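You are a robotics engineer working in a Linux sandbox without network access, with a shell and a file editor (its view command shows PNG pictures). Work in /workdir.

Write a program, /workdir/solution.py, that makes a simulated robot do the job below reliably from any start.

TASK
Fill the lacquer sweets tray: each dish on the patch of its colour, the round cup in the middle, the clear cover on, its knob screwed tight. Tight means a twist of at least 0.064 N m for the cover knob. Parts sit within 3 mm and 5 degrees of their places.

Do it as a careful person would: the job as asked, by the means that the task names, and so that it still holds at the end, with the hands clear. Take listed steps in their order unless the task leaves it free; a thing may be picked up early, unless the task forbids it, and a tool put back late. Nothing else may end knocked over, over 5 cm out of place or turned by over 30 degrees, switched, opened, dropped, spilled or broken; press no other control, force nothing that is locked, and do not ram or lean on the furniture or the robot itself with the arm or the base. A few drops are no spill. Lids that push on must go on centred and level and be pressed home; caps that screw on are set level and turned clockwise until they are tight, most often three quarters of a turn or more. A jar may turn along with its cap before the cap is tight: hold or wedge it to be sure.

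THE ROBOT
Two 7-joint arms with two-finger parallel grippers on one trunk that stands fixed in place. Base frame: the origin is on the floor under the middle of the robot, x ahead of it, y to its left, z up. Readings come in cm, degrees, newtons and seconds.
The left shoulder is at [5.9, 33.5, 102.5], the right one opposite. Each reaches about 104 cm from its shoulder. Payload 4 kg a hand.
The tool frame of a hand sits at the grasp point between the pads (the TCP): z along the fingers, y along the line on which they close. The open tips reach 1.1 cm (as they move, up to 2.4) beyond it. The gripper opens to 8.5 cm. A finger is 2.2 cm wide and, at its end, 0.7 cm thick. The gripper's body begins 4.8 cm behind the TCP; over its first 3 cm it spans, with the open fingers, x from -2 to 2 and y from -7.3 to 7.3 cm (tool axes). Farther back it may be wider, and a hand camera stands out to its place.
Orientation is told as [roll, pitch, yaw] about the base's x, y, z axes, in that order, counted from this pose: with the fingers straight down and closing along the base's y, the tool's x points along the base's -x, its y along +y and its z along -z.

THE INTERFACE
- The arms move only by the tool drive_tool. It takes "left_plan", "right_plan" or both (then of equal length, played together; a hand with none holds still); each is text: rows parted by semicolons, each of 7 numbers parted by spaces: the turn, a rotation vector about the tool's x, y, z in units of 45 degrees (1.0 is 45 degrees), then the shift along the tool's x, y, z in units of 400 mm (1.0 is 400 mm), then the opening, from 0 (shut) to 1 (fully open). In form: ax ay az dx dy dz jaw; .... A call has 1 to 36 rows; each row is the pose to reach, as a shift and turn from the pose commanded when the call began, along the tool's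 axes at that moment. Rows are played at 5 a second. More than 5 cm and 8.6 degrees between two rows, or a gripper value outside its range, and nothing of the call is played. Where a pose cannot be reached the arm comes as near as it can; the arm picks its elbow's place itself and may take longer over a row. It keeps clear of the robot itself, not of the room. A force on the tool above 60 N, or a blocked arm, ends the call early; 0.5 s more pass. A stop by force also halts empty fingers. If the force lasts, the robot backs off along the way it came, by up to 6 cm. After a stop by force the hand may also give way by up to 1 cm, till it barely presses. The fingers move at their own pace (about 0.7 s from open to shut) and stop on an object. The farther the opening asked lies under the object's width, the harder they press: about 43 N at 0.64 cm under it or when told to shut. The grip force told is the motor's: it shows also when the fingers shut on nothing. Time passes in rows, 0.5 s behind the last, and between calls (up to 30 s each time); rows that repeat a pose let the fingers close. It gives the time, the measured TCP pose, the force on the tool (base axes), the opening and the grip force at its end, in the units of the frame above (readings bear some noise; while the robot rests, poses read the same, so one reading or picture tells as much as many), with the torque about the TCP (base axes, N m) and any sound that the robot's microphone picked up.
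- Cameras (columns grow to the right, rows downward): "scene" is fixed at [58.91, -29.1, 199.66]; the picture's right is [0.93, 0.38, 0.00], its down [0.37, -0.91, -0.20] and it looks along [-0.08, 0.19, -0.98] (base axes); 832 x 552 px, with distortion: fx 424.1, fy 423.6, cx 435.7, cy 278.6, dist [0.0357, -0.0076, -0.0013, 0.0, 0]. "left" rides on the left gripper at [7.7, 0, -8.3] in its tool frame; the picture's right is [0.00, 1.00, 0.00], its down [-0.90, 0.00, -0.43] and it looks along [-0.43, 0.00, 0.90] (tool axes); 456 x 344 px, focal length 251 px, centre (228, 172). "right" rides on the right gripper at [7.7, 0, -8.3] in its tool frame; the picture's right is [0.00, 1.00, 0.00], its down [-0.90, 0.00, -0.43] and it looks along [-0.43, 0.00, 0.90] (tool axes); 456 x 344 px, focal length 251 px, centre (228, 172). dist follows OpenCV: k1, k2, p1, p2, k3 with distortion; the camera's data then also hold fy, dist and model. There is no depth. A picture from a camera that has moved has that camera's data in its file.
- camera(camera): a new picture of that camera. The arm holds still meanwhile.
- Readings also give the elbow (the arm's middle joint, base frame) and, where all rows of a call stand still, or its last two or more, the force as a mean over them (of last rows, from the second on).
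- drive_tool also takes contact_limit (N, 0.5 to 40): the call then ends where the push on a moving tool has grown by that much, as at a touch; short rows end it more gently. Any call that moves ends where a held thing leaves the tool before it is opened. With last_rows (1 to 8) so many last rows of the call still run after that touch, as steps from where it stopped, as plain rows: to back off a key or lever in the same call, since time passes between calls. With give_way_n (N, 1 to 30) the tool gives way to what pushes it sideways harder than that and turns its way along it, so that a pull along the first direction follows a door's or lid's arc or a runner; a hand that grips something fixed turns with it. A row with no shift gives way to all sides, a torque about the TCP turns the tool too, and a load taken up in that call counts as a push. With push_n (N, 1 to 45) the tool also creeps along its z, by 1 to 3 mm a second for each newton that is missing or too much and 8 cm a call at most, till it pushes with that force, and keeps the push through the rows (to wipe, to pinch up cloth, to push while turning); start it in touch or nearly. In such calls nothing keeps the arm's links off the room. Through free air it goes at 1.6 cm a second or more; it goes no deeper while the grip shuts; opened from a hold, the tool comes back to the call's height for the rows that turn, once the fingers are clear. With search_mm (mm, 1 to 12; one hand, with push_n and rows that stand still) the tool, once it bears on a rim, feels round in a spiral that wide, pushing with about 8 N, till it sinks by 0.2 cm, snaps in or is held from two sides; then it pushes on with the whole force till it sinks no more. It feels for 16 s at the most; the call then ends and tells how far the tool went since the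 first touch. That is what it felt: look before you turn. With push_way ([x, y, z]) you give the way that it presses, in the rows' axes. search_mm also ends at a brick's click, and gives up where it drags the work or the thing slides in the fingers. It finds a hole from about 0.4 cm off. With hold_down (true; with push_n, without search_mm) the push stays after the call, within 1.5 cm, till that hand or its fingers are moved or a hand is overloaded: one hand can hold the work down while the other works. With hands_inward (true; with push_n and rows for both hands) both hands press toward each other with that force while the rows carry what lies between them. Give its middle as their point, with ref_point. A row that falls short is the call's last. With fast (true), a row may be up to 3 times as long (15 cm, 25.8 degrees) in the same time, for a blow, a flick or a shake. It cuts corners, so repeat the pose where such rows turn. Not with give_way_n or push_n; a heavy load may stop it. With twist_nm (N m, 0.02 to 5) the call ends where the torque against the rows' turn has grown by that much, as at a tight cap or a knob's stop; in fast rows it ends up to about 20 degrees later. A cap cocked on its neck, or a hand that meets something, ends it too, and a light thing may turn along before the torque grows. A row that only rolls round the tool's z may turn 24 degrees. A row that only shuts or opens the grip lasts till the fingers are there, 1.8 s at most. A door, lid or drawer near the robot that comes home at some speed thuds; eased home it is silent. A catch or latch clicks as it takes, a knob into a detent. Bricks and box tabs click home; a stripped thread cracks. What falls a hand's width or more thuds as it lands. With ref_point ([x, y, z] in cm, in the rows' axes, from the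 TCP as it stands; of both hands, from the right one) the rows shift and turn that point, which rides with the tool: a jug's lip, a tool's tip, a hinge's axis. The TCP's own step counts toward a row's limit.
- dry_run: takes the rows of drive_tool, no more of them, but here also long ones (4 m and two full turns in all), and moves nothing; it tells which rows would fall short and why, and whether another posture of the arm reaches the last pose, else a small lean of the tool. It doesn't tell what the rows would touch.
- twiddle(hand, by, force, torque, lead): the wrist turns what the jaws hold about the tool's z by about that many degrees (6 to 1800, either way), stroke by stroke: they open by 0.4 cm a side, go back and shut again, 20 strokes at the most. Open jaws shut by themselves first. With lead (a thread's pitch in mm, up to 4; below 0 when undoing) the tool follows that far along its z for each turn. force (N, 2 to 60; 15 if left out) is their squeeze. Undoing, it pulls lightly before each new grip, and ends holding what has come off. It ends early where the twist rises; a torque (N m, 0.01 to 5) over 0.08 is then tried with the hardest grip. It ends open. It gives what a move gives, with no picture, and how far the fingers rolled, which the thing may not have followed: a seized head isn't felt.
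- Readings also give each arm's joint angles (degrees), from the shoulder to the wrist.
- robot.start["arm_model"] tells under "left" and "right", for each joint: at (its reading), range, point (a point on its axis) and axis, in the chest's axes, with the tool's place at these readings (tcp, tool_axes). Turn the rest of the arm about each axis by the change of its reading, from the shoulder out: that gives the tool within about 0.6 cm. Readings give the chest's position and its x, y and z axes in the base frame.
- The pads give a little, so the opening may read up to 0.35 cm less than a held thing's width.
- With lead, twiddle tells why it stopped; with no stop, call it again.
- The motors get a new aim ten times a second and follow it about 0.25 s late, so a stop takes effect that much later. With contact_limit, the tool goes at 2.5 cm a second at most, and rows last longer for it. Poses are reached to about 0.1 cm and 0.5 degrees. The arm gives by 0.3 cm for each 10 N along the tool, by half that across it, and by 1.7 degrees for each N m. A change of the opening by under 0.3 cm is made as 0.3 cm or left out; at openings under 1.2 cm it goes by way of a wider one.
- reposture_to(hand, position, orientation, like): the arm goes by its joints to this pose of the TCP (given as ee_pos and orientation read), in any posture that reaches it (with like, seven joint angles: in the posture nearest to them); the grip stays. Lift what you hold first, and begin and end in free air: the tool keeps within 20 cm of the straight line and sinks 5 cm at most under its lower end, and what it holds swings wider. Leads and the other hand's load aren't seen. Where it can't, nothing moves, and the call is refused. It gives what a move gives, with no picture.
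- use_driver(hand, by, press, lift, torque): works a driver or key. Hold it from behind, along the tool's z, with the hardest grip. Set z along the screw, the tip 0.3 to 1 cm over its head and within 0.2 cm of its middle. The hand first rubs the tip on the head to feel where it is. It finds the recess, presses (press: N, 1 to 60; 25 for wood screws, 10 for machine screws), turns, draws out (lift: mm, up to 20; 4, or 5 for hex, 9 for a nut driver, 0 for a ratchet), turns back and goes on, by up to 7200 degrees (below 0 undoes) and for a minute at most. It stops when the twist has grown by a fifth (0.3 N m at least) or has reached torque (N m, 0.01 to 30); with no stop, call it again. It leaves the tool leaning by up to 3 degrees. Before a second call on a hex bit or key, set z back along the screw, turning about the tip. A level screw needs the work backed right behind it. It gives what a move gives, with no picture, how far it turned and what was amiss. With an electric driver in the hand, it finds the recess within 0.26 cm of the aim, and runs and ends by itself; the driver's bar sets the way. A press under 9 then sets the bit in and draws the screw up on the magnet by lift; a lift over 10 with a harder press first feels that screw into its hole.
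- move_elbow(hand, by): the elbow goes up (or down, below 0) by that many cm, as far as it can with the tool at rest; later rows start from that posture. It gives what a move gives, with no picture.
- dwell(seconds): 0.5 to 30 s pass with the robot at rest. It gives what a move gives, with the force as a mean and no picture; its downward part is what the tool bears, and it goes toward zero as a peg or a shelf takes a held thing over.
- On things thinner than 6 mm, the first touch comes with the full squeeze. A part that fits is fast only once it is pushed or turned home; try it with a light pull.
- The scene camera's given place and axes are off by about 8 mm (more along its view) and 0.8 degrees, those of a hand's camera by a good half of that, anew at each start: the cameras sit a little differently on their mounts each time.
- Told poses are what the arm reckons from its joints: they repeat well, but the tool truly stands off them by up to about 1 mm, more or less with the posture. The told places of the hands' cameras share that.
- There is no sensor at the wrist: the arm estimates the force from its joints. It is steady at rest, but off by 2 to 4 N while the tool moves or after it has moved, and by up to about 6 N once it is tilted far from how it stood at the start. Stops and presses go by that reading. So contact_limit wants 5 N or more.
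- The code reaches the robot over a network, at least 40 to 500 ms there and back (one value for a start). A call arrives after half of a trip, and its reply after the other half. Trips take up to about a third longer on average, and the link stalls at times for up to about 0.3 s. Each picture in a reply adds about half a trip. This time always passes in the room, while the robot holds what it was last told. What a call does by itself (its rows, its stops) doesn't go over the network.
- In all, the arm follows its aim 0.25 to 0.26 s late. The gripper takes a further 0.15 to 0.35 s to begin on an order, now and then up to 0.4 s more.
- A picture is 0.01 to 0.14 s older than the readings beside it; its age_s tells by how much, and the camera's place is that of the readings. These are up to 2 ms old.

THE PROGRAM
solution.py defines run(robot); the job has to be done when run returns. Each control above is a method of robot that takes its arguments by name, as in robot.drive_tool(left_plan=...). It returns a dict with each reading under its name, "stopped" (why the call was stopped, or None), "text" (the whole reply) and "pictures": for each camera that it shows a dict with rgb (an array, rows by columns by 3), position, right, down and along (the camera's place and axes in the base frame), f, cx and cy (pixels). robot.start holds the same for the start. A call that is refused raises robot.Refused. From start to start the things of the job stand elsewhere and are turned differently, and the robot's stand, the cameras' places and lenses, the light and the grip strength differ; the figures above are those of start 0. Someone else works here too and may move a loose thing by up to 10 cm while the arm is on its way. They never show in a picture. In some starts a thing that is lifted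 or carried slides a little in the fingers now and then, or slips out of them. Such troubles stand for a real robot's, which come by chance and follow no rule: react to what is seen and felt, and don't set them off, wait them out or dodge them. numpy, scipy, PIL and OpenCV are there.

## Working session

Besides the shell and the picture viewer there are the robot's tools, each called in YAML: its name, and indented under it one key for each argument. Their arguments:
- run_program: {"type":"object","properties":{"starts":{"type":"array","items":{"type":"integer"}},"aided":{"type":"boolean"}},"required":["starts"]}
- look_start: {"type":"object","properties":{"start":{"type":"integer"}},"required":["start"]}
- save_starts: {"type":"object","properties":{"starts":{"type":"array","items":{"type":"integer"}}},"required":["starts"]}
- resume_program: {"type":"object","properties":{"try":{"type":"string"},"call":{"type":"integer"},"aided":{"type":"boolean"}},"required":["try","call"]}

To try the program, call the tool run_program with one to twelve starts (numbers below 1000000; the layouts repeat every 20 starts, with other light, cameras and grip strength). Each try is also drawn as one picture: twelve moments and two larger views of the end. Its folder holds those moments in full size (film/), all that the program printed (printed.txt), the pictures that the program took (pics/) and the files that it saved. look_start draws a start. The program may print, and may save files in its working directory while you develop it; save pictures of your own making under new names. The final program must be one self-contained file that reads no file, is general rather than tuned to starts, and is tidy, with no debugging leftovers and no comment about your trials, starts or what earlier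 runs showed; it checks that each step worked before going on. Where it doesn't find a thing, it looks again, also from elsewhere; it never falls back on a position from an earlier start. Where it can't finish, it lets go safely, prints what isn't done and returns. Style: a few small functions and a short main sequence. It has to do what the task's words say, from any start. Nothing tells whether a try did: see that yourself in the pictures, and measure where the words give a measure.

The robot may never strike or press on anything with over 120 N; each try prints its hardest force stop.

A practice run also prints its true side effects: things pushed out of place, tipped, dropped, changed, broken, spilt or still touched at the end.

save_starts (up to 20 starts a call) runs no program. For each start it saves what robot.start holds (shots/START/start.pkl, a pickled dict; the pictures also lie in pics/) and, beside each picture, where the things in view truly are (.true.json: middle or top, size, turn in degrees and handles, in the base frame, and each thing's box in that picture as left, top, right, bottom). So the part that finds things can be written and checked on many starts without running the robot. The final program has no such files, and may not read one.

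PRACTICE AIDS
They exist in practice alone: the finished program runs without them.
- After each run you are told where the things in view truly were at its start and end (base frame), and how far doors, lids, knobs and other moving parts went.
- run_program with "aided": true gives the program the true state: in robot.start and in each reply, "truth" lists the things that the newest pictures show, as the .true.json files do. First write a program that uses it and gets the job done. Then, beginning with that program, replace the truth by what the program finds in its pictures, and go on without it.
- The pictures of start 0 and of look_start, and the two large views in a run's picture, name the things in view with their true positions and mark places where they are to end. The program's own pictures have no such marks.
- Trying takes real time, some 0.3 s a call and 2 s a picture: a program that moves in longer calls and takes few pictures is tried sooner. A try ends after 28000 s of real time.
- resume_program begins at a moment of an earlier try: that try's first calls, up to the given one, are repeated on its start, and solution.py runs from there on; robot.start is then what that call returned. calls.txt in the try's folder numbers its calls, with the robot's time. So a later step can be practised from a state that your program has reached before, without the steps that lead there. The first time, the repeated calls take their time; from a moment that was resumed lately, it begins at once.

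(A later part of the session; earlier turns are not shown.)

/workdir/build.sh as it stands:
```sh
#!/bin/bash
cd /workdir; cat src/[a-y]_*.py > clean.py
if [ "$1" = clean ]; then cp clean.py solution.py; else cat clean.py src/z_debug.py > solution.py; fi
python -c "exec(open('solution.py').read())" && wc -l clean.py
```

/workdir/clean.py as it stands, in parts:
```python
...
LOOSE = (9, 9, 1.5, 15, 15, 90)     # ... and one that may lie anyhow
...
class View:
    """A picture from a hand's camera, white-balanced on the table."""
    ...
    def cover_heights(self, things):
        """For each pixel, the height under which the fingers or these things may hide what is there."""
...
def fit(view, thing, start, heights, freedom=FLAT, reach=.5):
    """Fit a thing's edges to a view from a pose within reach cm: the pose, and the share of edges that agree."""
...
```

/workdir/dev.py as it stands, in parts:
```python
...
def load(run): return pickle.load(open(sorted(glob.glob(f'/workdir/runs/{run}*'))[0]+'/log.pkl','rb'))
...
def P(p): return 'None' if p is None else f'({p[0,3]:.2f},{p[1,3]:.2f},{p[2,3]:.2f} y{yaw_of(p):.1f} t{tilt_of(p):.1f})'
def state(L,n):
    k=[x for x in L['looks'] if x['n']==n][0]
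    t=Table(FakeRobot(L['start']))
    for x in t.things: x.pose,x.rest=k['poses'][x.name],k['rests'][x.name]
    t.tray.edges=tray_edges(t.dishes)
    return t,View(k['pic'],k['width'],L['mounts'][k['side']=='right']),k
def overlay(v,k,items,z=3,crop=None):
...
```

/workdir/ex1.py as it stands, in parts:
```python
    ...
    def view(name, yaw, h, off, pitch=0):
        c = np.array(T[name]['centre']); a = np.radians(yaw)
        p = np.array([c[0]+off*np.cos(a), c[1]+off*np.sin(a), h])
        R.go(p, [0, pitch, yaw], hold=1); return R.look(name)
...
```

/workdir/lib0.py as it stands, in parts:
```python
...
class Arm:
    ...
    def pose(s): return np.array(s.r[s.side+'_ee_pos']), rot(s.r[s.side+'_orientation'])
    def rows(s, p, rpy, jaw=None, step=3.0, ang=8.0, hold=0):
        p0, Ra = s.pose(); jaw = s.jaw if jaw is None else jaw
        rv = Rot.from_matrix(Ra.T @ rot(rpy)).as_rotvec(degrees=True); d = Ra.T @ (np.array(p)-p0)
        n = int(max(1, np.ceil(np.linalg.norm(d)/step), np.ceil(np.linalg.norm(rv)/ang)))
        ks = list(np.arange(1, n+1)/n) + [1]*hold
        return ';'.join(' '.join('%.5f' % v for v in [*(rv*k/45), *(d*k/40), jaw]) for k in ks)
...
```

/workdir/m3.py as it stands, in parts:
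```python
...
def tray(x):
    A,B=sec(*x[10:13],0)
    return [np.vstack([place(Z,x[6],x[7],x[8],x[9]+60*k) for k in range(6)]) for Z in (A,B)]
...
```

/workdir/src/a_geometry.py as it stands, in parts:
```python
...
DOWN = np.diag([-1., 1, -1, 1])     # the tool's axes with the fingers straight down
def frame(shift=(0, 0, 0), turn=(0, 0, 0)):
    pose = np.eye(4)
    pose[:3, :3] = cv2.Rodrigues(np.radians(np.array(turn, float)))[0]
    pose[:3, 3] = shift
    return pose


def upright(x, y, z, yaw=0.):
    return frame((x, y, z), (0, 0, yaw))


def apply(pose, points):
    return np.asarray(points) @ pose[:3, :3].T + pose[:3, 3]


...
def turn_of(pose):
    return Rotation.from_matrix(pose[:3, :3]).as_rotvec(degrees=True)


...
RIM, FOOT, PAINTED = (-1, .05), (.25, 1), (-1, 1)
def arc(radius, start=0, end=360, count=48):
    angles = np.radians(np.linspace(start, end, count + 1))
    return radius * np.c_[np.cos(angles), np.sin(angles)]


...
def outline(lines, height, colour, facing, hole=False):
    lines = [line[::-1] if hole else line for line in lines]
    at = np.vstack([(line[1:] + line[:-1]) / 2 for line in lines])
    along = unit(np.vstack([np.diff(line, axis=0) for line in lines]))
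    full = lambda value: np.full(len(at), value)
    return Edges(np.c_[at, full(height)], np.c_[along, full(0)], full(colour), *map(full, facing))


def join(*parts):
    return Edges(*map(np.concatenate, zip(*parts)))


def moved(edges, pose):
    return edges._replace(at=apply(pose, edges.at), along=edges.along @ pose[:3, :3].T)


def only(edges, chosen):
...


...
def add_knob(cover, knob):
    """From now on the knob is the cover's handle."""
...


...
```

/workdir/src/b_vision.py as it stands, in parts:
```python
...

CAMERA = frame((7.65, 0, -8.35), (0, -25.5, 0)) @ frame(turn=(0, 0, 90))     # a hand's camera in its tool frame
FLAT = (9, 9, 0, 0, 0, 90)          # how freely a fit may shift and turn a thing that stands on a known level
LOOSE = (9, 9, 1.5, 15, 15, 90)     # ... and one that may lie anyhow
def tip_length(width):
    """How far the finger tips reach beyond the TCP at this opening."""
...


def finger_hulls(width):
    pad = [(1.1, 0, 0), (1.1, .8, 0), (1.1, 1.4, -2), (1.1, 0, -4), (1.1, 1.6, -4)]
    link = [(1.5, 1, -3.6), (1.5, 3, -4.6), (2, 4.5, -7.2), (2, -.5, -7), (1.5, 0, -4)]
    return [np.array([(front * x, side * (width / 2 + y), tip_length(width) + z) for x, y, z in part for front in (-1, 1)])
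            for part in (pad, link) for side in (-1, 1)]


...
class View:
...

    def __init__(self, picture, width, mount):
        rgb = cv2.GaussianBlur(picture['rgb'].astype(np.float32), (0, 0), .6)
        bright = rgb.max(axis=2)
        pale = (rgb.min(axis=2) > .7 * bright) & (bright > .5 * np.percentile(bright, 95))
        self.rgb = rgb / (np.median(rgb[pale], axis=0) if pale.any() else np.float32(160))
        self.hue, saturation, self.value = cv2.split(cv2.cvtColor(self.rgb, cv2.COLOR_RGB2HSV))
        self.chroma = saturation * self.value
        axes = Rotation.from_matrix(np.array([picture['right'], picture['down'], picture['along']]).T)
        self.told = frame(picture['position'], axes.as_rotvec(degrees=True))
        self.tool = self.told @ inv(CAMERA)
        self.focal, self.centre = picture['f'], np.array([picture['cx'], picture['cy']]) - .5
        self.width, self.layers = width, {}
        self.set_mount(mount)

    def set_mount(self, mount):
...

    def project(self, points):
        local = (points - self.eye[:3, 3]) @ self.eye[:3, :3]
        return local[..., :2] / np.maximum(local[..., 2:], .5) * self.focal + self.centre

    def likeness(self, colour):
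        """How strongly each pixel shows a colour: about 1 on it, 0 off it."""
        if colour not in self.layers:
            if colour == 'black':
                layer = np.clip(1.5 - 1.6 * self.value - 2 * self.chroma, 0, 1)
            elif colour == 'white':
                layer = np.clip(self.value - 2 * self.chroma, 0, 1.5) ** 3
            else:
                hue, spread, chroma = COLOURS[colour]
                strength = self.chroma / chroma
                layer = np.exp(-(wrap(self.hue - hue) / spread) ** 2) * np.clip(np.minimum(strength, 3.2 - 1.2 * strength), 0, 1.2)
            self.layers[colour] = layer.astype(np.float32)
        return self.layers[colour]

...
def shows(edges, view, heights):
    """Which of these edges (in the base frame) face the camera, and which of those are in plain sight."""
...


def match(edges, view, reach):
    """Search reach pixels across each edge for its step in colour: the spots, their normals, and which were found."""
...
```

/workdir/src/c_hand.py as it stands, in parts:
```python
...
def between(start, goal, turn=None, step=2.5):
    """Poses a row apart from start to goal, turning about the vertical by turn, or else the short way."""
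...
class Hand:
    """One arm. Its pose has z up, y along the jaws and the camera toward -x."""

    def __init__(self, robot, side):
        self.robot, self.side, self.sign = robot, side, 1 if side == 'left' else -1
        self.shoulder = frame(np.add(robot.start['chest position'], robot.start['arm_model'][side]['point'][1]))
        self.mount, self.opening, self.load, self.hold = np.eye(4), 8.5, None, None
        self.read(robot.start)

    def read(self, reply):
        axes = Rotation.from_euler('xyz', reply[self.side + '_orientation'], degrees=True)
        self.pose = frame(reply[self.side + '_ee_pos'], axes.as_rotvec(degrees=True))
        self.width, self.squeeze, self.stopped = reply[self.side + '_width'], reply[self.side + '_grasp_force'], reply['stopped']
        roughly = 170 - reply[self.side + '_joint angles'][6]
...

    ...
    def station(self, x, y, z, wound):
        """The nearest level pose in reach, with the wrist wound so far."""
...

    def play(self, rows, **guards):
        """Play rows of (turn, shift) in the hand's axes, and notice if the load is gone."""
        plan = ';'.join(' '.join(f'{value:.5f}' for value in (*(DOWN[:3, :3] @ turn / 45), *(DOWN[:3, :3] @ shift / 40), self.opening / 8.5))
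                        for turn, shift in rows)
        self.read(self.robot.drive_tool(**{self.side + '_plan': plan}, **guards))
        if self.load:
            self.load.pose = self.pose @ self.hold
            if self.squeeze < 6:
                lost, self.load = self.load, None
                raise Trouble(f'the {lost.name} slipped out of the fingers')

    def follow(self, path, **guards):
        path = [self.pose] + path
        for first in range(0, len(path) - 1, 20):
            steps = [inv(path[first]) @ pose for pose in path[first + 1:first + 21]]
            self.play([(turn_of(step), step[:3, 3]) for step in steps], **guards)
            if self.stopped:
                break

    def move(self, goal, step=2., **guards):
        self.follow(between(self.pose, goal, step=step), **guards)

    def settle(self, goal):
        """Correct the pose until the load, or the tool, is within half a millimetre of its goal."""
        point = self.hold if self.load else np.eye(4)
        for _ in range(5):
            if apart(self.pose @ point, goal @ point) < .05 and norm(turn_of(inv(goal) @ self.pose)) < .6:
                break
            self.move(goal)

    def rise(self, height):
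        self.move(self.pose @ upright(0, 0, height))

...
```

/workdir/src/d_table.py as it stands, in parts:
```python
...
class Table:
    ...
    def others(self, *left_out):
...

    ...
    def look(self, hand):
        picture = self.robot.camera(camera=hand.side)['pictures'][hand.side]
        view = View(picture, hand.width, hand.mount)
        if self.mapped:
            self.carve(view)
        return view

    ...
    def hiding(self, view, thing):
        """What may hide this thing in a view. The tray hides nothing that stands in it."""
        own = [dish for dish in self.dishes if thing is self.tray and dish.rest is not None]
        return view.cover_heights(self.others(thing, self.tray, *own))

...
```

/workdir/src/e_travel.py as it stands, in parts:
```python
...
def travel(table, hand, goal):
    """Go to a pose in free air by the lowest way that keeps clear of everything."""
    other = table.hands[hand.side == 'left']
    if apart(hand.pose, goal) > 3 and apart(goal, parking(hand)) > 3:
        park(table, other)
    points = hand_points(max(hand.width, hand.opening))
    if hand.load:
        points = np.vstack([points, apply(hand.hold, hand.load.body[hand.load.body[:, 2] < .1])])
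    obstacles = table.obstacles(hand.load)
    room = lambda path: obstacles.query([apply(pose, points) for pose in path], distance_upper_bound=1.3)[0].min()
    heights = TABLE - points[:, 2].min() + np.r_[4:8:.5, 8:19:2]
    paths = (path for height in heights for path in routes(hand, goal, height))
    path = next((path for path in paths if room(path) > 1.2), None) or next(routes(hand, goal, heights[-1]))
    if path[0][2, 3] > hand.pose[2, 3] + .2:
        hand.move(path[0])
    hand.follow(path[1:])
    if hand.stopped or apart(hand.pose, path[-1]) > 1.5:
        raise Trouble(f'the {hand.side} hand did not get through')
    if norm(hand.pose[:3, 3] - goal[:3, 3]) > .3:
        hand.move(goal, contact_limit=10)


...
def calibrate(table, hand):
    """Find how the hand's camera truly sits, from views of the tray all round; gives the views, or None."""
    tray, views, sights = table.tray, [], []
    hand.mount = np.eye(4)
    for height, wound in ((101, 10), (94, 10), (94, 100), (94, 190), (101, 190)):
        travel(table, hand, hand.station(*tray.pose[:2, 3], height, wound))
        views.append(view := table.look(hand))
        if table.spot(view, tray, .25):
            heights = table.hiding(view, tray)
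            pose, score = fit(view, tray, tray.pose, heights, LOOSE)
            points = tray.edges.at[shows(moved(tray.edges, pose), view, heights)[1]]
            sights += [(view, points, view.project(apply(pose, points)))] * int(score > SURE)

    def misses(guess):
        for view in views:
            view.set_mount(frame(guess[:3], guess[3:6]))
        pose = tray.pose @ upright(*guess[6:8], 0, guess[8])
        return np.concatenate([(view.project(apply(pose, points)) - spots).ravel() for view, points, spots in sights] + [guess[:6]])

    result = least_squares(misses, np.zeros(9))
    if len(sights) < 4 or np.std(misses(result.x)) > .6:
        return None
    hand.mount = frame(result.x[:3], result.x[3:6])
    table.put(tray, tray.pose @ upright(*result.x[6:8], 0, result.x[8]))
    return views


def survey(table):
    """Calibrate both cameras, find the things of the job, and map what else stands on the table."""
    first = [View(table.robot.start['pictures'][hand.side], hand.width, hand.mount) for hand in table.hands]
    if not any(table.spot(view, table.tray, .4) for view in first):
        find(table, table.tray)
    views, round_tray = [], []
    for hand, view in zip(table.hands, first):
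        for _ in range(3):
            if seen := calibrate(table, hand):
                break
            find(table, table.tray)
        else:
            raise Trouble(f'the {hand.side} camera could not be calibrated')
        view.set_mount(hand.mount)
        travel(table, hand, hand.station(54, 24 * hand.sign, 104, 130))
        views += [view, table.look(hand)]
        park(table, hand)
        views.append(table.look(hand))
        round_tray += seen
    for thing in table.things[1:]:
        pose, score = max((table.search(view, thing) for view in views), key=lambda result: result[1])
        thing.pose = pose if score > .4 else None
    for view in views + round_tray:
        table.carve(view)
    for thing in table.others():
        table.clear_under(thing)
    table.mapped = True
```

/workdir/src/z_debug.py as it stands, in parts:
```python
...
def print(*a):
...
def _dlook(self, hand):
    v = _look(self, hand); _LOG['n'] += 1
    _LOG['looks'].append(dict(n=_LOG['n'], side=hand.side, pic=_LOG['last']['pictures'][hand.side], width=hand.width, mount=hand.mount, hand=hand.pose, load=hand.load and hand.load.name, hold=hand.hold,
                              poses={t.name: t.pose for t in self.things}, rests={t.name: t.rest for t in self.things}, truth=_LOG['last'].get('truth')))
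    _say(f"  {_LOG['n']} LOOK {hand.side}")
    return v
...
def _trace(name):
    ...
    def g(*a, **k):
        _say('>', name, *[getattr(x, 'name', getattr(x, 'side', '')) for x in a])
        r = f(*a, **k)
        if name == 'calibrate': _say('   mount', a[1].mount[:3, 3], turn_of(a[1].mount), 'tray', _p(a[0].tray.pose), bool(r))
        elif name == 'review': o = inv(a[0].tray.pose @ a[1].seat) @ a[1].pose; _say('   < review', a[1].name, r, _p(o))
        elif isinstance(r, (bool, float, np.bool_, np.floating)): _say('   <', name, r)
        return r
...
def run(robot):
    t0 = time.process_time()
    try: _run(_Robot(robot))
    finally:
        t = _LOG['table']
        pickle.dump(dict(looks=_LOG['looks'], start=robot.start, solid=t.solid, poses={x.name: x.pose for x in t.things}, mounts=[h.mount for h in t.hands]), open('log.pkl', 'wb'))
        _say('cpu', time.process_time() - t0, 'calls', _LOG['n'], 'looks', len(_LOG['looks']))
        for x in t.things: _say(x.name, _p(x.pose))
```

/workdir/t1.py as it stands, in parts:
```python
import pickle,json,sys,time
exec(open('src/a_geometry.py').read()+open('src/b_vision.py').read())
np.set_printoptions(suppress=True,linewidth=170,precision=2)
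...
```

```bash
cd /workdir; f=runs/012_start1/debug.txt; sed -n "617,712p" $f | cut -c1-170 | sed 's/j7 [-0-9.]* //' | grep -v " n1 (.*Tz [-0-9.]*   $"; cat > t4.py <<'E'
from dev import *
L=load('012')
d=[]
for k in L['looks']:
    v=View(k['pic'],k['width'],np.eye(4)); e=inv(k['hand'])@v.tool@DOWN; d.append([*e[:3,3],*turn_of(e)])
print(np.mean(d,0),np.std(d,0))
print([(k['n'],k['load']) for k in L['looks'] if 320<k['n']<400])
E
python t4.py
```

```text
> start_knob  knob
> pick  right knob
  321 t460.1 r n16 (38.00,-20.98,88.75 y-14.9 t0.4) w36 jaw 3.93 0.1 F[-1.3, 0.9, -1.3] Tz 0.14   
  322 LOOK right
     search knob (37.80,-20.75,82.00 y0.0 t0.0) 0.77
  325 t464.7 r n12 (37.78,-20.75,85.51 y-14.8 t0.1) w37 jaw 3.93 0.0 F[0.5, -1.9, -0.3] Tz 0.24 {'contact_limit': 7}  
  328 t467.8 r n2 (37.81,-20.79,89.45 y-14.8 t0.4) w37 jaw 2.92 32.9 F[0.6, -1.5, -1.2] Tz 0.03   
  329 t470.8 r n12 (44.14,-36.60,93.11 y-29.8 t0.3) w25 jaw 2.92 32.5 F[0.5, -0.3, -2.2] Tz 0.07   
  330 LOOK right
     fit knob (43.99,-36.53,89.85 y-15.0 t0.8) 0.65
     hold (0.02,0.01,-3.52 y14.8 t0.1) -> (-0.18,-0.01,-3.26 y14.8 t0.5) [-0.52 -0.27  0.  ]
     search cover (44.30,-36.76,82.00 y0.0 t0.0) 0.64
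> lower right 
  336 t476.6 r n6 (44.45,-36.81,91.64 y-29.8 t0.2) w25 jaw 2.92 32.9 F[0.3, -1.2, 0.5] Tz 0.11 {'contact_limit': 6}  
  337 t478.9 r n11 (44.54,-36.85,91.30 y-29.8 t0.1) w25 jaw 2.87 33.0 F[0.7, -0.5, -0.2] Tz 0.08 {'contact_limit': 6} stopped in row 9 (right hand): the force on
   < lower 0.2183101509674401
> turn_knob right   
  338 t490.9 r n33 (44.58,-36.89,91.21 y30.6 t0.6) w324 jaw 2.87 32.3 F[0.3, -0.4, 8.6] Tz 0.13 {'push_n': 8, 'twist_nm': 0.2}  
  340 LOOK right
     fit cover (44.40,-36.77,83.25 y0.0 t1.1) 0.56
  341 t494.5 r n11 (44.55,-36.93,91.27 y30.5 t0.2) w324 jaw 2.87 32.0 F[0.5, -1.6, -1.6] Tz -0.04 {'contact_limit': 6} stopped in row 11 (right hand): the force
  343 t500.2 r n13 (44.59,-36.94,91.29 y-29.2 t0.7) w24 jaw 3.96 0.0 F[0.3, -1.3, -0.5] Tz 0.11   
> turn_knob right   
  346 t515.4 r n18 (44.50,-36.95,90.75 y30.5 t0.1) w324 jaw 2.87 29.5 F[-1.7, -1.3, 10.2] Tz 0.17 {'push_n': 8, 'twist_nm': 0.2}  
  348 t522.0 r n13 (44.54,-36.88,90.31 y-29.2 t0.1) w24 jaw 3.96 0.0 F[-0.7, -1.9, 0.3] Tz 0.13   
> turn_knob right   
  351 t532.8 r n18 (44.45,-36.96,90.74 y30.6 t0.1) w324 jaw 2.87 29.1 F[-2.1, -1.3, 8.2] Tz 0.03 {'push_n': 8, 'twist_nm': 0.2}  
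  353 t539.5 r n13 (44.51,-37.02,90.37 y-29.4 t0.4) w24 jaw 3.96 0.1 F[0.7, -0.3, -1.6] Tz 0.14   
> turn_knob right   
  356 t553.6 r n18 (44.40,-37.00,90.58 y30.6 t0.0) w324 jaw 2.87 29.3 F[-2.5, -3.7, 8.0] Tz 0.17 {'push_n': 8, 'twist_nm': 0.2}  
> let_go right
  358 t556.4 r n3 (44.40,-36.91,95.18 y30.6 t0.1) w324 jaw 3.96 0.1 F[-0.2, -1.1, -3.1] Tz 0.1   
> bring  cover
> pick  right cover 
  359 t557.5 r n3 (44.70,-37.01,94.03 y30.2 t0.1) w325 jaw 3.96 0.0 F[0.7, 0.0, -1.0] Tz 0.19   
  360 LOOK right
     search cover (44.47,-36.97,82.00 y-179.9 t0.0) 0.65
  364 t563.0 r n12 (44.44,-36.94,90.97 y30.2 t0.1) w325 jaw 3.96 0.1 F[0.7, -0.4, 0.3] Tz 0.15 {'contact_limit': 7}  
> into_tray  right
  367 t566.3 r n3 (44.48,-36.92,97.48 y30.2 t0.1) w325 jaw 2.87 32.4 F[-1.8, -0.1, -3.9] Tz 0.07   
  368 t570.9 r n20 (46.00,6.94,97.31 y80.5 t0.0) w325 jaw 2.87 32.0 F[-0.1, -0.9, -2.7] Tz 0.16   
  369 t572.0 r n1 (46.06,6.84,95.74 y80.5 t0.0) w325 jaw 2.87 32.7 F[0.2, -0.2, -1.5] Tz 0.21 {'contact_limit': 10}  
  370 LOOK right
     fit cover (46.05,6.88,86.87 y-129.6 t0.8) 0.71
     hold (-0.02,-0.04,-8.98 y149.9 t0.1) -> (0.03,0.02,-8.87 y149.9 t0.8) [-0.01 -0.7   0.  ]
     search tray (45.94,6.96,82.00 y2.7 t0.0) 0.68
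> lower right  
  373 t576.6 r n11 (45.91,6.82,93.13 y80.5 t1.0) w325 jaw 2.87 31.9 F[0.2, -2.0, -0.4] Tz 0.12 {'contact_limit': 6}  
  378 t583.6 r n20 (45.83,6.86,91.82 y80.6 t0.8) w325 jaw 2.87 32.3 F[-0.2, -1.4, -0.6] Tz 0.19 {'contact_limit': 6} stopped in row 17 (right hand): the force o
   < lower 0.14865826640888713
> let_go right
  380 t585.9 r n3 (45.85,6.83,96.89 y80.6 t0.8) w325 jaw 3.96 0.0 F[0.4, -1.7, -3.1] Tz 0.14   
> review  cover
> find  cover
  381 t587.3 r n4 (45.88,6.98,99.34 y80.3 t0.2) w325 jaw 3.96 0.1 F[0.3, 0.7, -2.3] Tz 0.06   
  382 LOOK right
     search tray (45.95,6.96,82.00 y2.6 t0.0) 0.69
     search cover (45.91,6.98,82.80 y-129.5 t0.0) 0.00
  383 t588.8 r n4 (45.93,6.96,104.01 y80.4 t0.1) w325 jaw 3.96 0.1 F[-0.1, -1.7, -1.3] Tz 0.09   
  384 LOOK right
     search tray (45.95,6.97,82.00 y2.6 t0.0) 0.64
     search cover (45.91,6.98,82.80 y-129.5 t0.0) 0.00
  385 t593.5 r n20 (45.92,7.00,99.99 y-136.6 t0.1) w182 jaw 3.96 0.0 F[1.4, -2.2, -1.3] Tz 0.16   
  386 t596.4 r n12 (45.95,7.02,99.99 y-49.6 t0.3) w95 jaw 3.96 0.1 F[1.2, -1.4, -1.5] Tz 0.08   
[-0.05 -0.   -0.01 -0.    0.02  0.04] [0.08 0.07 0.04 0.04 0.04 0.03]
[(322, None), (330, 'knob'), (340, 'knob'), (360, None), (370, 'cover'), (382, None), (384, None), (387, None), (390, None), (396, None), (398, None)]
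```

```bash
cd /workdir; cat > t4.py <<'E'
from dev import *
L=load('012')
for k in L['looks'][:22]:
    v=View(k['pic'],k['width'],np.eye(4)); e=inv(k['hand'])@v.tool@DOWN; print(k['n'],k['side'],e[:3,3],turn_of(e),k['pic']['position'],k['pic']['age_s'])
ims=[]
for n in (330,360,370,382):
    t,v,k=state(L,n); c=t.cover
    if n>340: add_knob(c,t.knob); t.things.remove(t.knob)
    H=t.hiding(v,c); p,s=fit(v,c,c.pose,H); items=[(c,p,H)]
    if n==330: H=v.cover_heights([]); items.append((t.knob,fit(v,t.knob,t.knob.pose,H,LOOSE)[0],H))
    ims.append(overlay(v,k,items,2,(50,0,406,290)))
cv2.imwrite('v/s.png',np.vstack([np.hstack(ims[:2]),np.hstack(ims[2:])]))
E
python t4.py
```

```text
3 left [ 0.05  0.06 -0.01] [-0.1  -0.03  0.08] [ 39.41  10.   109.34] 0.047
5 left [ 0.05  0.02 -0.05] [ 0.   -0.02  0.09] [ 39.45   9.75 102.32] 0.051
7 left [ 0.01 -0.06 -0.07] [0.04 0.07 0.07] [ 43.47  -0.47 102.29] 0.046
9 left [-0.14 -0.05  0.  ] [0.04 0.07 0.04] [ 53.36   3.98 102.36] 0.042
11 left [-0.14 -0.05 -0.04] [0.03 0.03 0.05] [ 53.05   3.83 109.35] 0.046
13 left [-0.08 -0.06 -0.03] [-0.01  0.03  0.09] [ 57.88  17.22 112.29] 0.052
16 left [ 0.04 -0.05 -0.05] [-0.06  0.02  0.03] [ 33.58  39.9  116.32] 0.055
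19 right [0.01 0.07 0.04] [-0.03  0.02  0.03] [ 39.87   2.44 109.28] 0.023
21 right [0.03 0.09 0.03] [-0.03  0.02  0.08] [ 39.95   2.37 102.4 ] 0.024
23 right [-0.08  0.07  0.04] [-0.02 -0.02  0.04] [ 41.9   13.23 102.32] 0.04
25 right [-0.08 -0.04  0.03] [ 0.02 -0.01  0.04] [ 52.25  11.13 102.49] 0.032
27 right [-0.08 -0.09  0.06] [ 0.02 -0.    0.01] [ 52.09  11.46 109.33] 0.053
30 right [-0.13 -0.05  0.02] [ 0.06 -0.03  0.06] [ 57.8  -17.1  112.43] 0.023
33 right [-0.1   0.08  0.02] [-0.09 -0.03  0.04] [ 33.47 -39.81 116.37] 0.026
36 right [-0.1  -0.03  0.04] [0.05 0.02 0.02] [41.02 -5.41 96.69] 0.049
43 right [-0.07 -0.05  0.03] [ 0.07 -0.02  0.04] [55.72  6.34 98.55] 0.051
54 right [-0.07 -0.07  0.05] [-0.03 -0.02  0.04] [ 55.33   6.25 102.1 ] 0.051
56 right [-0.12  0.06  0.07] [ 0.03 -0.    0.06] [47.7  -2.16 96.85] 0.03
68 right [-0.    0.08  0.02] [-0.    0.02  0.  ] [36.17  7.52 98.78] 0.048
79 right [-0.02  0.11  0.03] [-0.07  0.09  0.07] [36.39  7.76 98.82] 0.024
95 right [0.   0.09 0.03] [0.02 0.03 0.06] [36.34  7.31 99.2 ] 0.038
102 right [0.02 0.08 0.04] [0.   0.03 0.02] [ 36.69   7.74 102.11] 0.05Traceback (most recent call last):
  File "/workdir/t4.py", line 7, in <module>
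    t,v,k=state(L,n); c=t.cover
          ~~~~~^^^^^
  File "/workdir/dev.py", line 11, in state
    for x in t.things: x.pose,x.rest=k['poses'][x.name],k['rests'][x.name]
                                     ~~~~~~~~~~^^^^^^^^
KeyError: 'knob'
```

View /workdir/v/s.png

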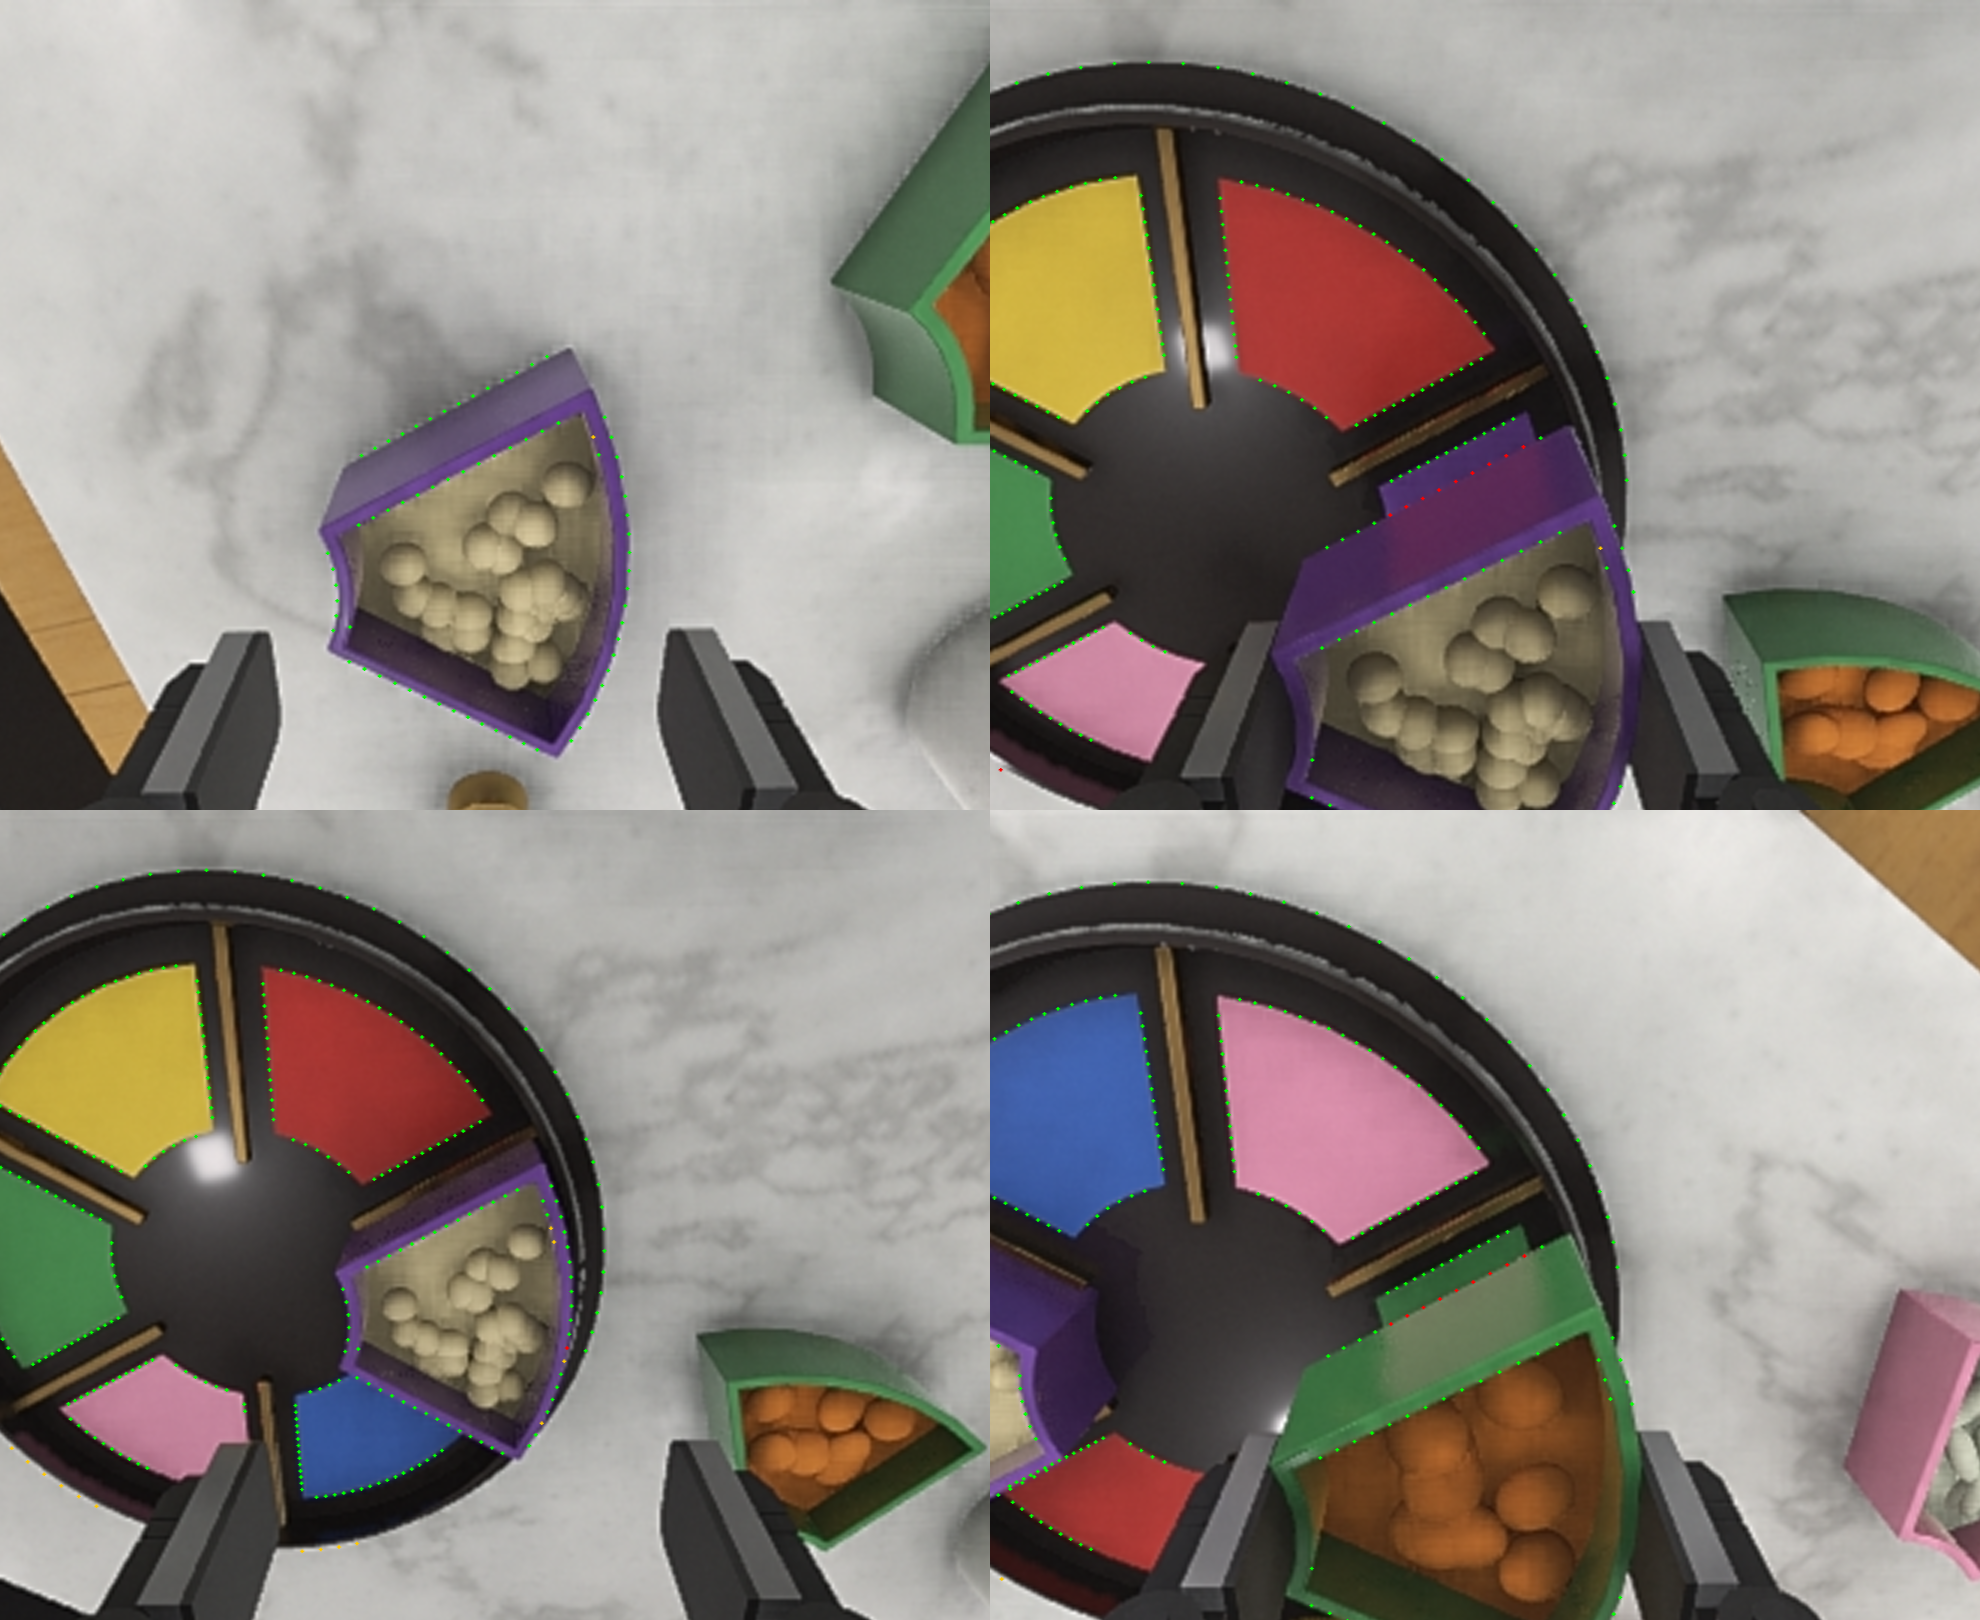

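```bash
cd /workdir; rm -f v/s.png; python - <<'E'
import re
s=open('src/b_vision.py').read()
s=s.replace("CAMERA = frame((7.65, 0, -8.35), (0, -25.5, 0)) @ frame(turn=(0, 0, 90))     # a hand's camera in its tool frame\n","")
s=s.replace("(front * x, side * (width / 2 + y), tip_length(width) + z)","(front * x, side * (width / 2 + y), z - tip_length(width))")
s=s.replace("(1.1, 1.4, -2), (1.1, 0, -4), (1.1, 1.6, -4)]","(1.1, 1.4, 2), (1.1, 0, 4), (1.1, 1.6, 4)]").replace("[(1.5, 1, -3.6), (1.5, 3, -4.6), (2, 4.5, -7.2), (2, -.5, -7), (1.5, 0, -4)]","[(1.5, 1, 3.6), (1.5, 3, 4.6), (2, 4.5, 7.2), (2, -.5, 7), (1.5, 0, 4)]")
s=s.replace("def __init__(self, picture, width, mount):","def __init__(self, picture, hand):")
a=s.index("        axes = Rotation.from_matrix(np.array([picture['right']"); b=s.index("    def project(")
s=s[:a]+'''        self.focal, self.centre = picture['f'], np.array([picture['cx'], picture['cy']]) - .5
        self.tool, self.eye, self.width, self.layers = hand.pose, hand.pose @ hand.camera, hand.width, {}

'''+s[b:]
open('src/b_vision.py','w').write(s)

s=open('src/c_hand.py').read()
s=s.replace('''        self.mount, self.opening, self.load, self.hold = np.eye(4), 8.5, None, None
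        self.read(robot.start)
''','''        self.read(robot.start)
        picture, eye = robot.start['pictures'][side], np.eye(4)
        eye[:3] = np.transpose([picture[key] for key in ('right', 'down', 'along', 'position')])
        self.camera = inv(self.pose) @ frame(eye[:3, 3], turn_of(eye))
        self.aim, self.opening, self.load, self.hold = self.pose, 8.5, None, None
''')
s=s.replace('''"""One arm. Its pose has z up, y along the jaws and the camera toward -x."""''','''"""One arm. Its pose has z up, y along the jaws and the camera toward -x; aim is the pose last commanded."""''')
s=s.replace('''        if self.load:
            self.load.pose''','''        self.aim = self.aim @ frame(*rows[-1][::-1])
        error = inv(self.aim) @ self.pose
        trust = 1 if self.stopped or norm(error[:3, 3]) > .25 or norm(turn_of(error)) > 1.5 else .25
        self.aim = self.aim @ frame(trust * error[:3, 3], trust * turn_of(error))
        if self.load:
            self.load.pose''')
s=s.replace('''        path = [self.pose] + path
        for first in range(0, len(path) - 1, 20):
            steps = [inv(path[first]) @ pose for pose in path[first + 1:first + 21]]
''','''        for first in range(0, len(path), 20):
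            steps = [inv(self.aim) @ pose for pose in path[first:first + 20]]
''')
s=s.replace("self.follow(between(self.pose, goal, step=step), **guards)","self.follow(between(self.aim, goal, step=step), **guards)")
a=s.index("    def settle("); b=s.index("    def rise(")
s=s[:a]+s[b:]
s=s.replace("self.move(self.pose @ upright(0, 0, height))","self.move(self.aim @ upright(0, 0, height))")
s=s.replace("/ 8))\n    axes","/ 7.5))\n    axes")
open('src/c_hand.py','w').write(s)

s=open('src/d_table.py').read()
s=s.replace("View(picture, hand.width, hand.mount)","View(picture, hand)")
s=s.replace('''        own = [dish for dish in self.dishes if thing is self.tray and dish.rest is not None]
        return view.cover_heights(self.others(thing, self.tray, *own))''','''        return view.cover_heights(self.others(thing, self.tray))''')
open('src/d_table.py','w').write(s)

s=open('src/e_travel.py').read()
s=s.replace("    hand.mount = np.eye(4)\n","")
s=s.replace('''    for height, wound in ((101, 10), (94, 10), (94, 100), (94, 190), (101, 190)):
        travel(table, hand, hand.station(*tray.pose[:2, 3], height, wound))''','''    for shift, wound in (((-3, 5, 19), 10), ((0, -5, 12), 10), ((-4, 0, 12), 100), ((0, 5, 12), 190), ((0, -5, 19), 190)):
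        travel(table, hand, hand.station(*tray.pose[:3, 3] + shift, wound))''')
s=s.replace("view.set_mount(frame(guess[:3], guess[3:6]))","view.eye = view.tool @ hand.camera @ frame(guess[:3], guess[3:6])")
s=s.replace("hand.mount = frame(result.x[:3], result.x[3:6])","hand.camera = hand.camera @ frame(result.x[:3], result.x[3:6])")
s=s.replace("[hand.side], hand.width, hand.mount)","[hand.side], hand)").replace("view.set_mount(hand.mount)","view.eye = view.tool @ hand.camera")
s=s.replace("    hand.follow(path[1:])","    hand.follow(between(hand.aim, path[0]) + path[1:])")
open('src/e_travel.py','w').write(s)

s=open('src/z_debug.py').read()
s=s.replace("mount=hand.mount","camera=hand.camera").replace("mounts=[h.mount for","cameras=[h.camera for").replace("a[1].mount[:3, 3], turn_of(a[1].mount)","a[1].camera[:3, 3], turn_of(a[1].camera)")
open('src/z_debug.py','w').write(s)

s=open('dev.py').read()
s=s.replace("x.pose,x.rest=k['poses'][x.name],k['rests'][x.name]","x.pose,x.rest=k['poses'].get(x.name),k['rests'].get(x.name)\n    if 'knob' not in k['poses']: add_knob(t.cover,t.knob); t.things.remove(t.knob)")
s=s.replace("    return t,View(k['pic'],k['width'],L['mounts'][k['side']=='right']),k","""    h=t.hands[k['side']=='right']; h.pose,h.width=k['hand'],k['width']
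    if 'cameras' in L: h.camera=L['cameras'][k['side']=='right']
    else:
        e=np.eye(4); e[:3]=np.transpose([k['pic'][q] for q in ('right','down','along','position')]); h.camera=inv(h.pose)@frame(e[:3,3],turn_of(e))@L['mounts'][k['side']=='right']
    return t,View(k['pic'],h),k""")
open('dev.py','w').write(s)
E
./build.sh; cat > t4.py <<'E'
from dev import *
L=load('012')
ims=[]
for n in (330,360,370,382):
    t,v,k=state(L,n); c=t.cover
    H=t.hiding(v,c); p,s=fit(v,c,c.pose,H); items=[(c,p,H)]
    if n==330: H=v.cover_heights([]); items.append((t.knob,fit(v,t.knob,t.knob.pose,H,LOOSE)[0],H))
    ims.append(overlay(v,k,items,2,(50,0,406,290)))
cv2.imwrite('v/s.png',np.vstack([np.hstack(ims[:2]),np.hstack(ims[2:])]))
E
python t4.py
```

```text
895 clean.py
```

View /workdir/v/s.png

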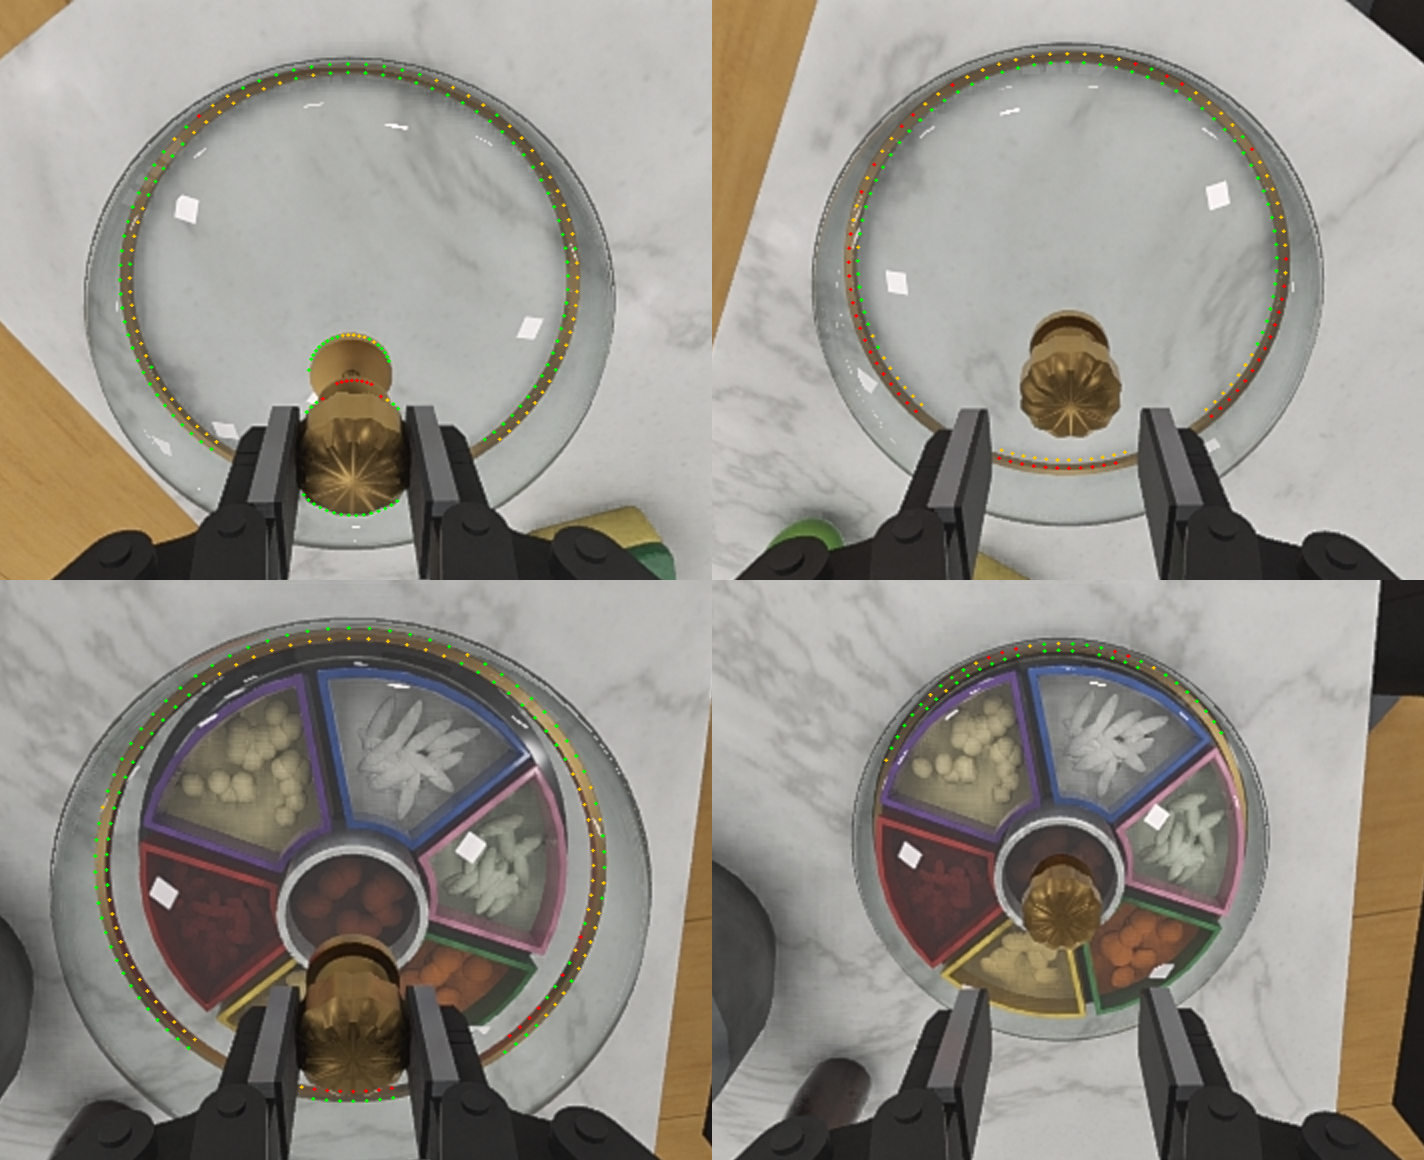

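```bash
cd /workdir; python - <<'E'
s=open('src/b_vision.py').read()
s=s.replace('''            elif colour == 'white':''','''            elif colour == 'glass':
                layer = np.clip(2.2 - 2 * self.value - 6 * self.chroma, 0, 1.2)
            elif colour == 'white':''')
open('src/b_vision.py','w').write(s)
E
./build.sh; cat > tune.py <<'E'
from dev import *
def old3():
    log=pickle.load(open('runs/003_start5/log.pkl','rb')); m=np.load('m5b.npy')[:6]; out=[]
    class H: pass
    for tag,r in log:
        p=r['pictures']['right']; e=np.eye(4); e[:3]=np.transpose([p[q] for q in ('right','down','along','position')]); e=frame(e[:3,3],turn_of(e))
        C=frame((7.65,0,-8.35),(0,-25.5,0))@frame(turn=(0,0,90)); h=H(); h.pose=e@inv(C)@DOWN; h.camera=DOWN@C@frame(m[:3],m[3:]); h.width=8.5
        out.append((tag,View(p,h),dict(pic=p)))
    return out
def tune(make,p0,items,reach=(3,3,2,2),prior=.3):
    """items: (view, pose, free dofs, heights)"""
    p=np.array(p0,float); ch=[np.zeros(6) for _ in items]
    for R in reach:
        obs=[]
        for (v,pose,free,H),c in zip(items,ch):
            e=moved(make(*p),pose@frame(c[:3],c[3:])); f,s=shows(e,v,H); sp,nm,ok=match(only(e,s),v,R); obs.append((s,sp,nm,ok))
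        def res(x):
            E=make(*x[:len(p)]); o=len(p); out=[]
            for (v,pose,free,H),c,(s,sp,nm,ok) in zip(items,ch,obs):
                c[list(free)]=x[o:o+len(free)]; o+=len(free)
                out.append(((v.project(apply(pose@frame(c[:3],c[3:]),E.at[s]))-sp)*nm).sum(1)[ok])
            return np.concatenate(out+[(x[:len(p)]-p0)/prior])
        r=least_squares(res,np.concatenate([p]+[c[list(i[2])] for i,c in zip(items,ch)]),loss='cauchy',f_scale=.4); p=r.x[:len(p)]; q=res(r.x)
    print('params',np.round(p,3).tolist(),'median res',np.median(np.abs(q)).round(2),'agree',(np.abs(q)<.9).sum(),'of',sum(o[0].sum() for o in obs))
    return p,[i[1]@frame(c[:3],c[3:]) for i,c in zip(items,ch)]
E
cat > t8.py <<'E'
from tune import *
L=load('012'); items=[]
for n,fr in ((33,(0,1)),(330,(0,1)),(360,(0,1)),(370,(0,1)),(382,(0,1)),(384,(0,1))):
    t,v,k=state(L,n); c=t.cover
    if c.pose is None: c.pose=upright(44.3,-36.8,82)
    if n==370: c.pose=upright(46.03,6.86,86.8)
    items.append((v,c.pose,fr,t.hiding(v,c)))
for tag,v,k in old3()[-6:]: items.append((v,upright(55.5,-42.87,82),(0,1),v.cover_heights([])))
def band(ro,ri,z0,z1):
    o,i=[arc(ro,count=96)],[arc(ri,count=96)]
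    return join(outline(o,z1,'brass',RIM),outline(o,z0,'brass',(.05,1)),outline(i,z0,'brass',(.05,1),hole=True),outline(i,z1,'brass',RIM,hole=True))
p,poses=tune(band,(9.5,9.12,0,.5),items); print([P(x) for x in poses])
fixed=[(v,q,(),H) for (v,_,_,H),q in zip(items,poses)]
for lim in ((-1,-.3),(-.3,.05),(-1,.05)):
  tune(lambda r,z: outline([arc(r,count=96)],z,'glass',lim),(9.4,4.),fixed,reach=(8,5,3,2,2),prior=1)
pre=[x for n,x in enumerate(fixed) if n in (0,1) or n>5]
tune(lambda r,a,b: join(outline([arc(r)],a,'brass',RIM),outline([arc(r)],b,'brass',(.05,1))),(1.39,5.27,4.85),pre)
E
python t8.py
```

```text
897 clean.py
params [9.452, 9.089, 0.115, 0.556] median res 0.24 agree 1570 of 1874
['(44.12,-36.60,82.00 y0.0 t0.0)', '(44.31,-36.72,82.00 y0.0 t0.0)', '(44.38,-36.92,81.67 y-179.9 t1.0)', '(46.06,6.86,86.80 y0.0 t0.0)', '(46.05,6.92,82.95 y-129.5 t0.2)', '(45.99,6.87,82.95 y-129.5 t0.2)', '(55.47,-42.89,82.00 y0.0 t0.0)', '(55.48,-42.88,82.00 y0.0 t0.0)', '(55.50,-42.89,82.00 y0.0 t0.0)', '(55.47,-42.85,82.00 y0.0 t0.0)', '(55.48,-42.86,82.00 y0.0 t0.0)', '(55.51,-42.92,82.00 y0.0 t0.0)']
params [8.857, 4.639] median res 0.48 agree 321 of 572
params [9.417, 3.679] median res 0.34 agree 279 of 392
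params [9.406, 3.742] median res 0.39 agree 553 of 978
params [1.37, 5.288, 4.808] median res 0.21 agree 337 of 358
```

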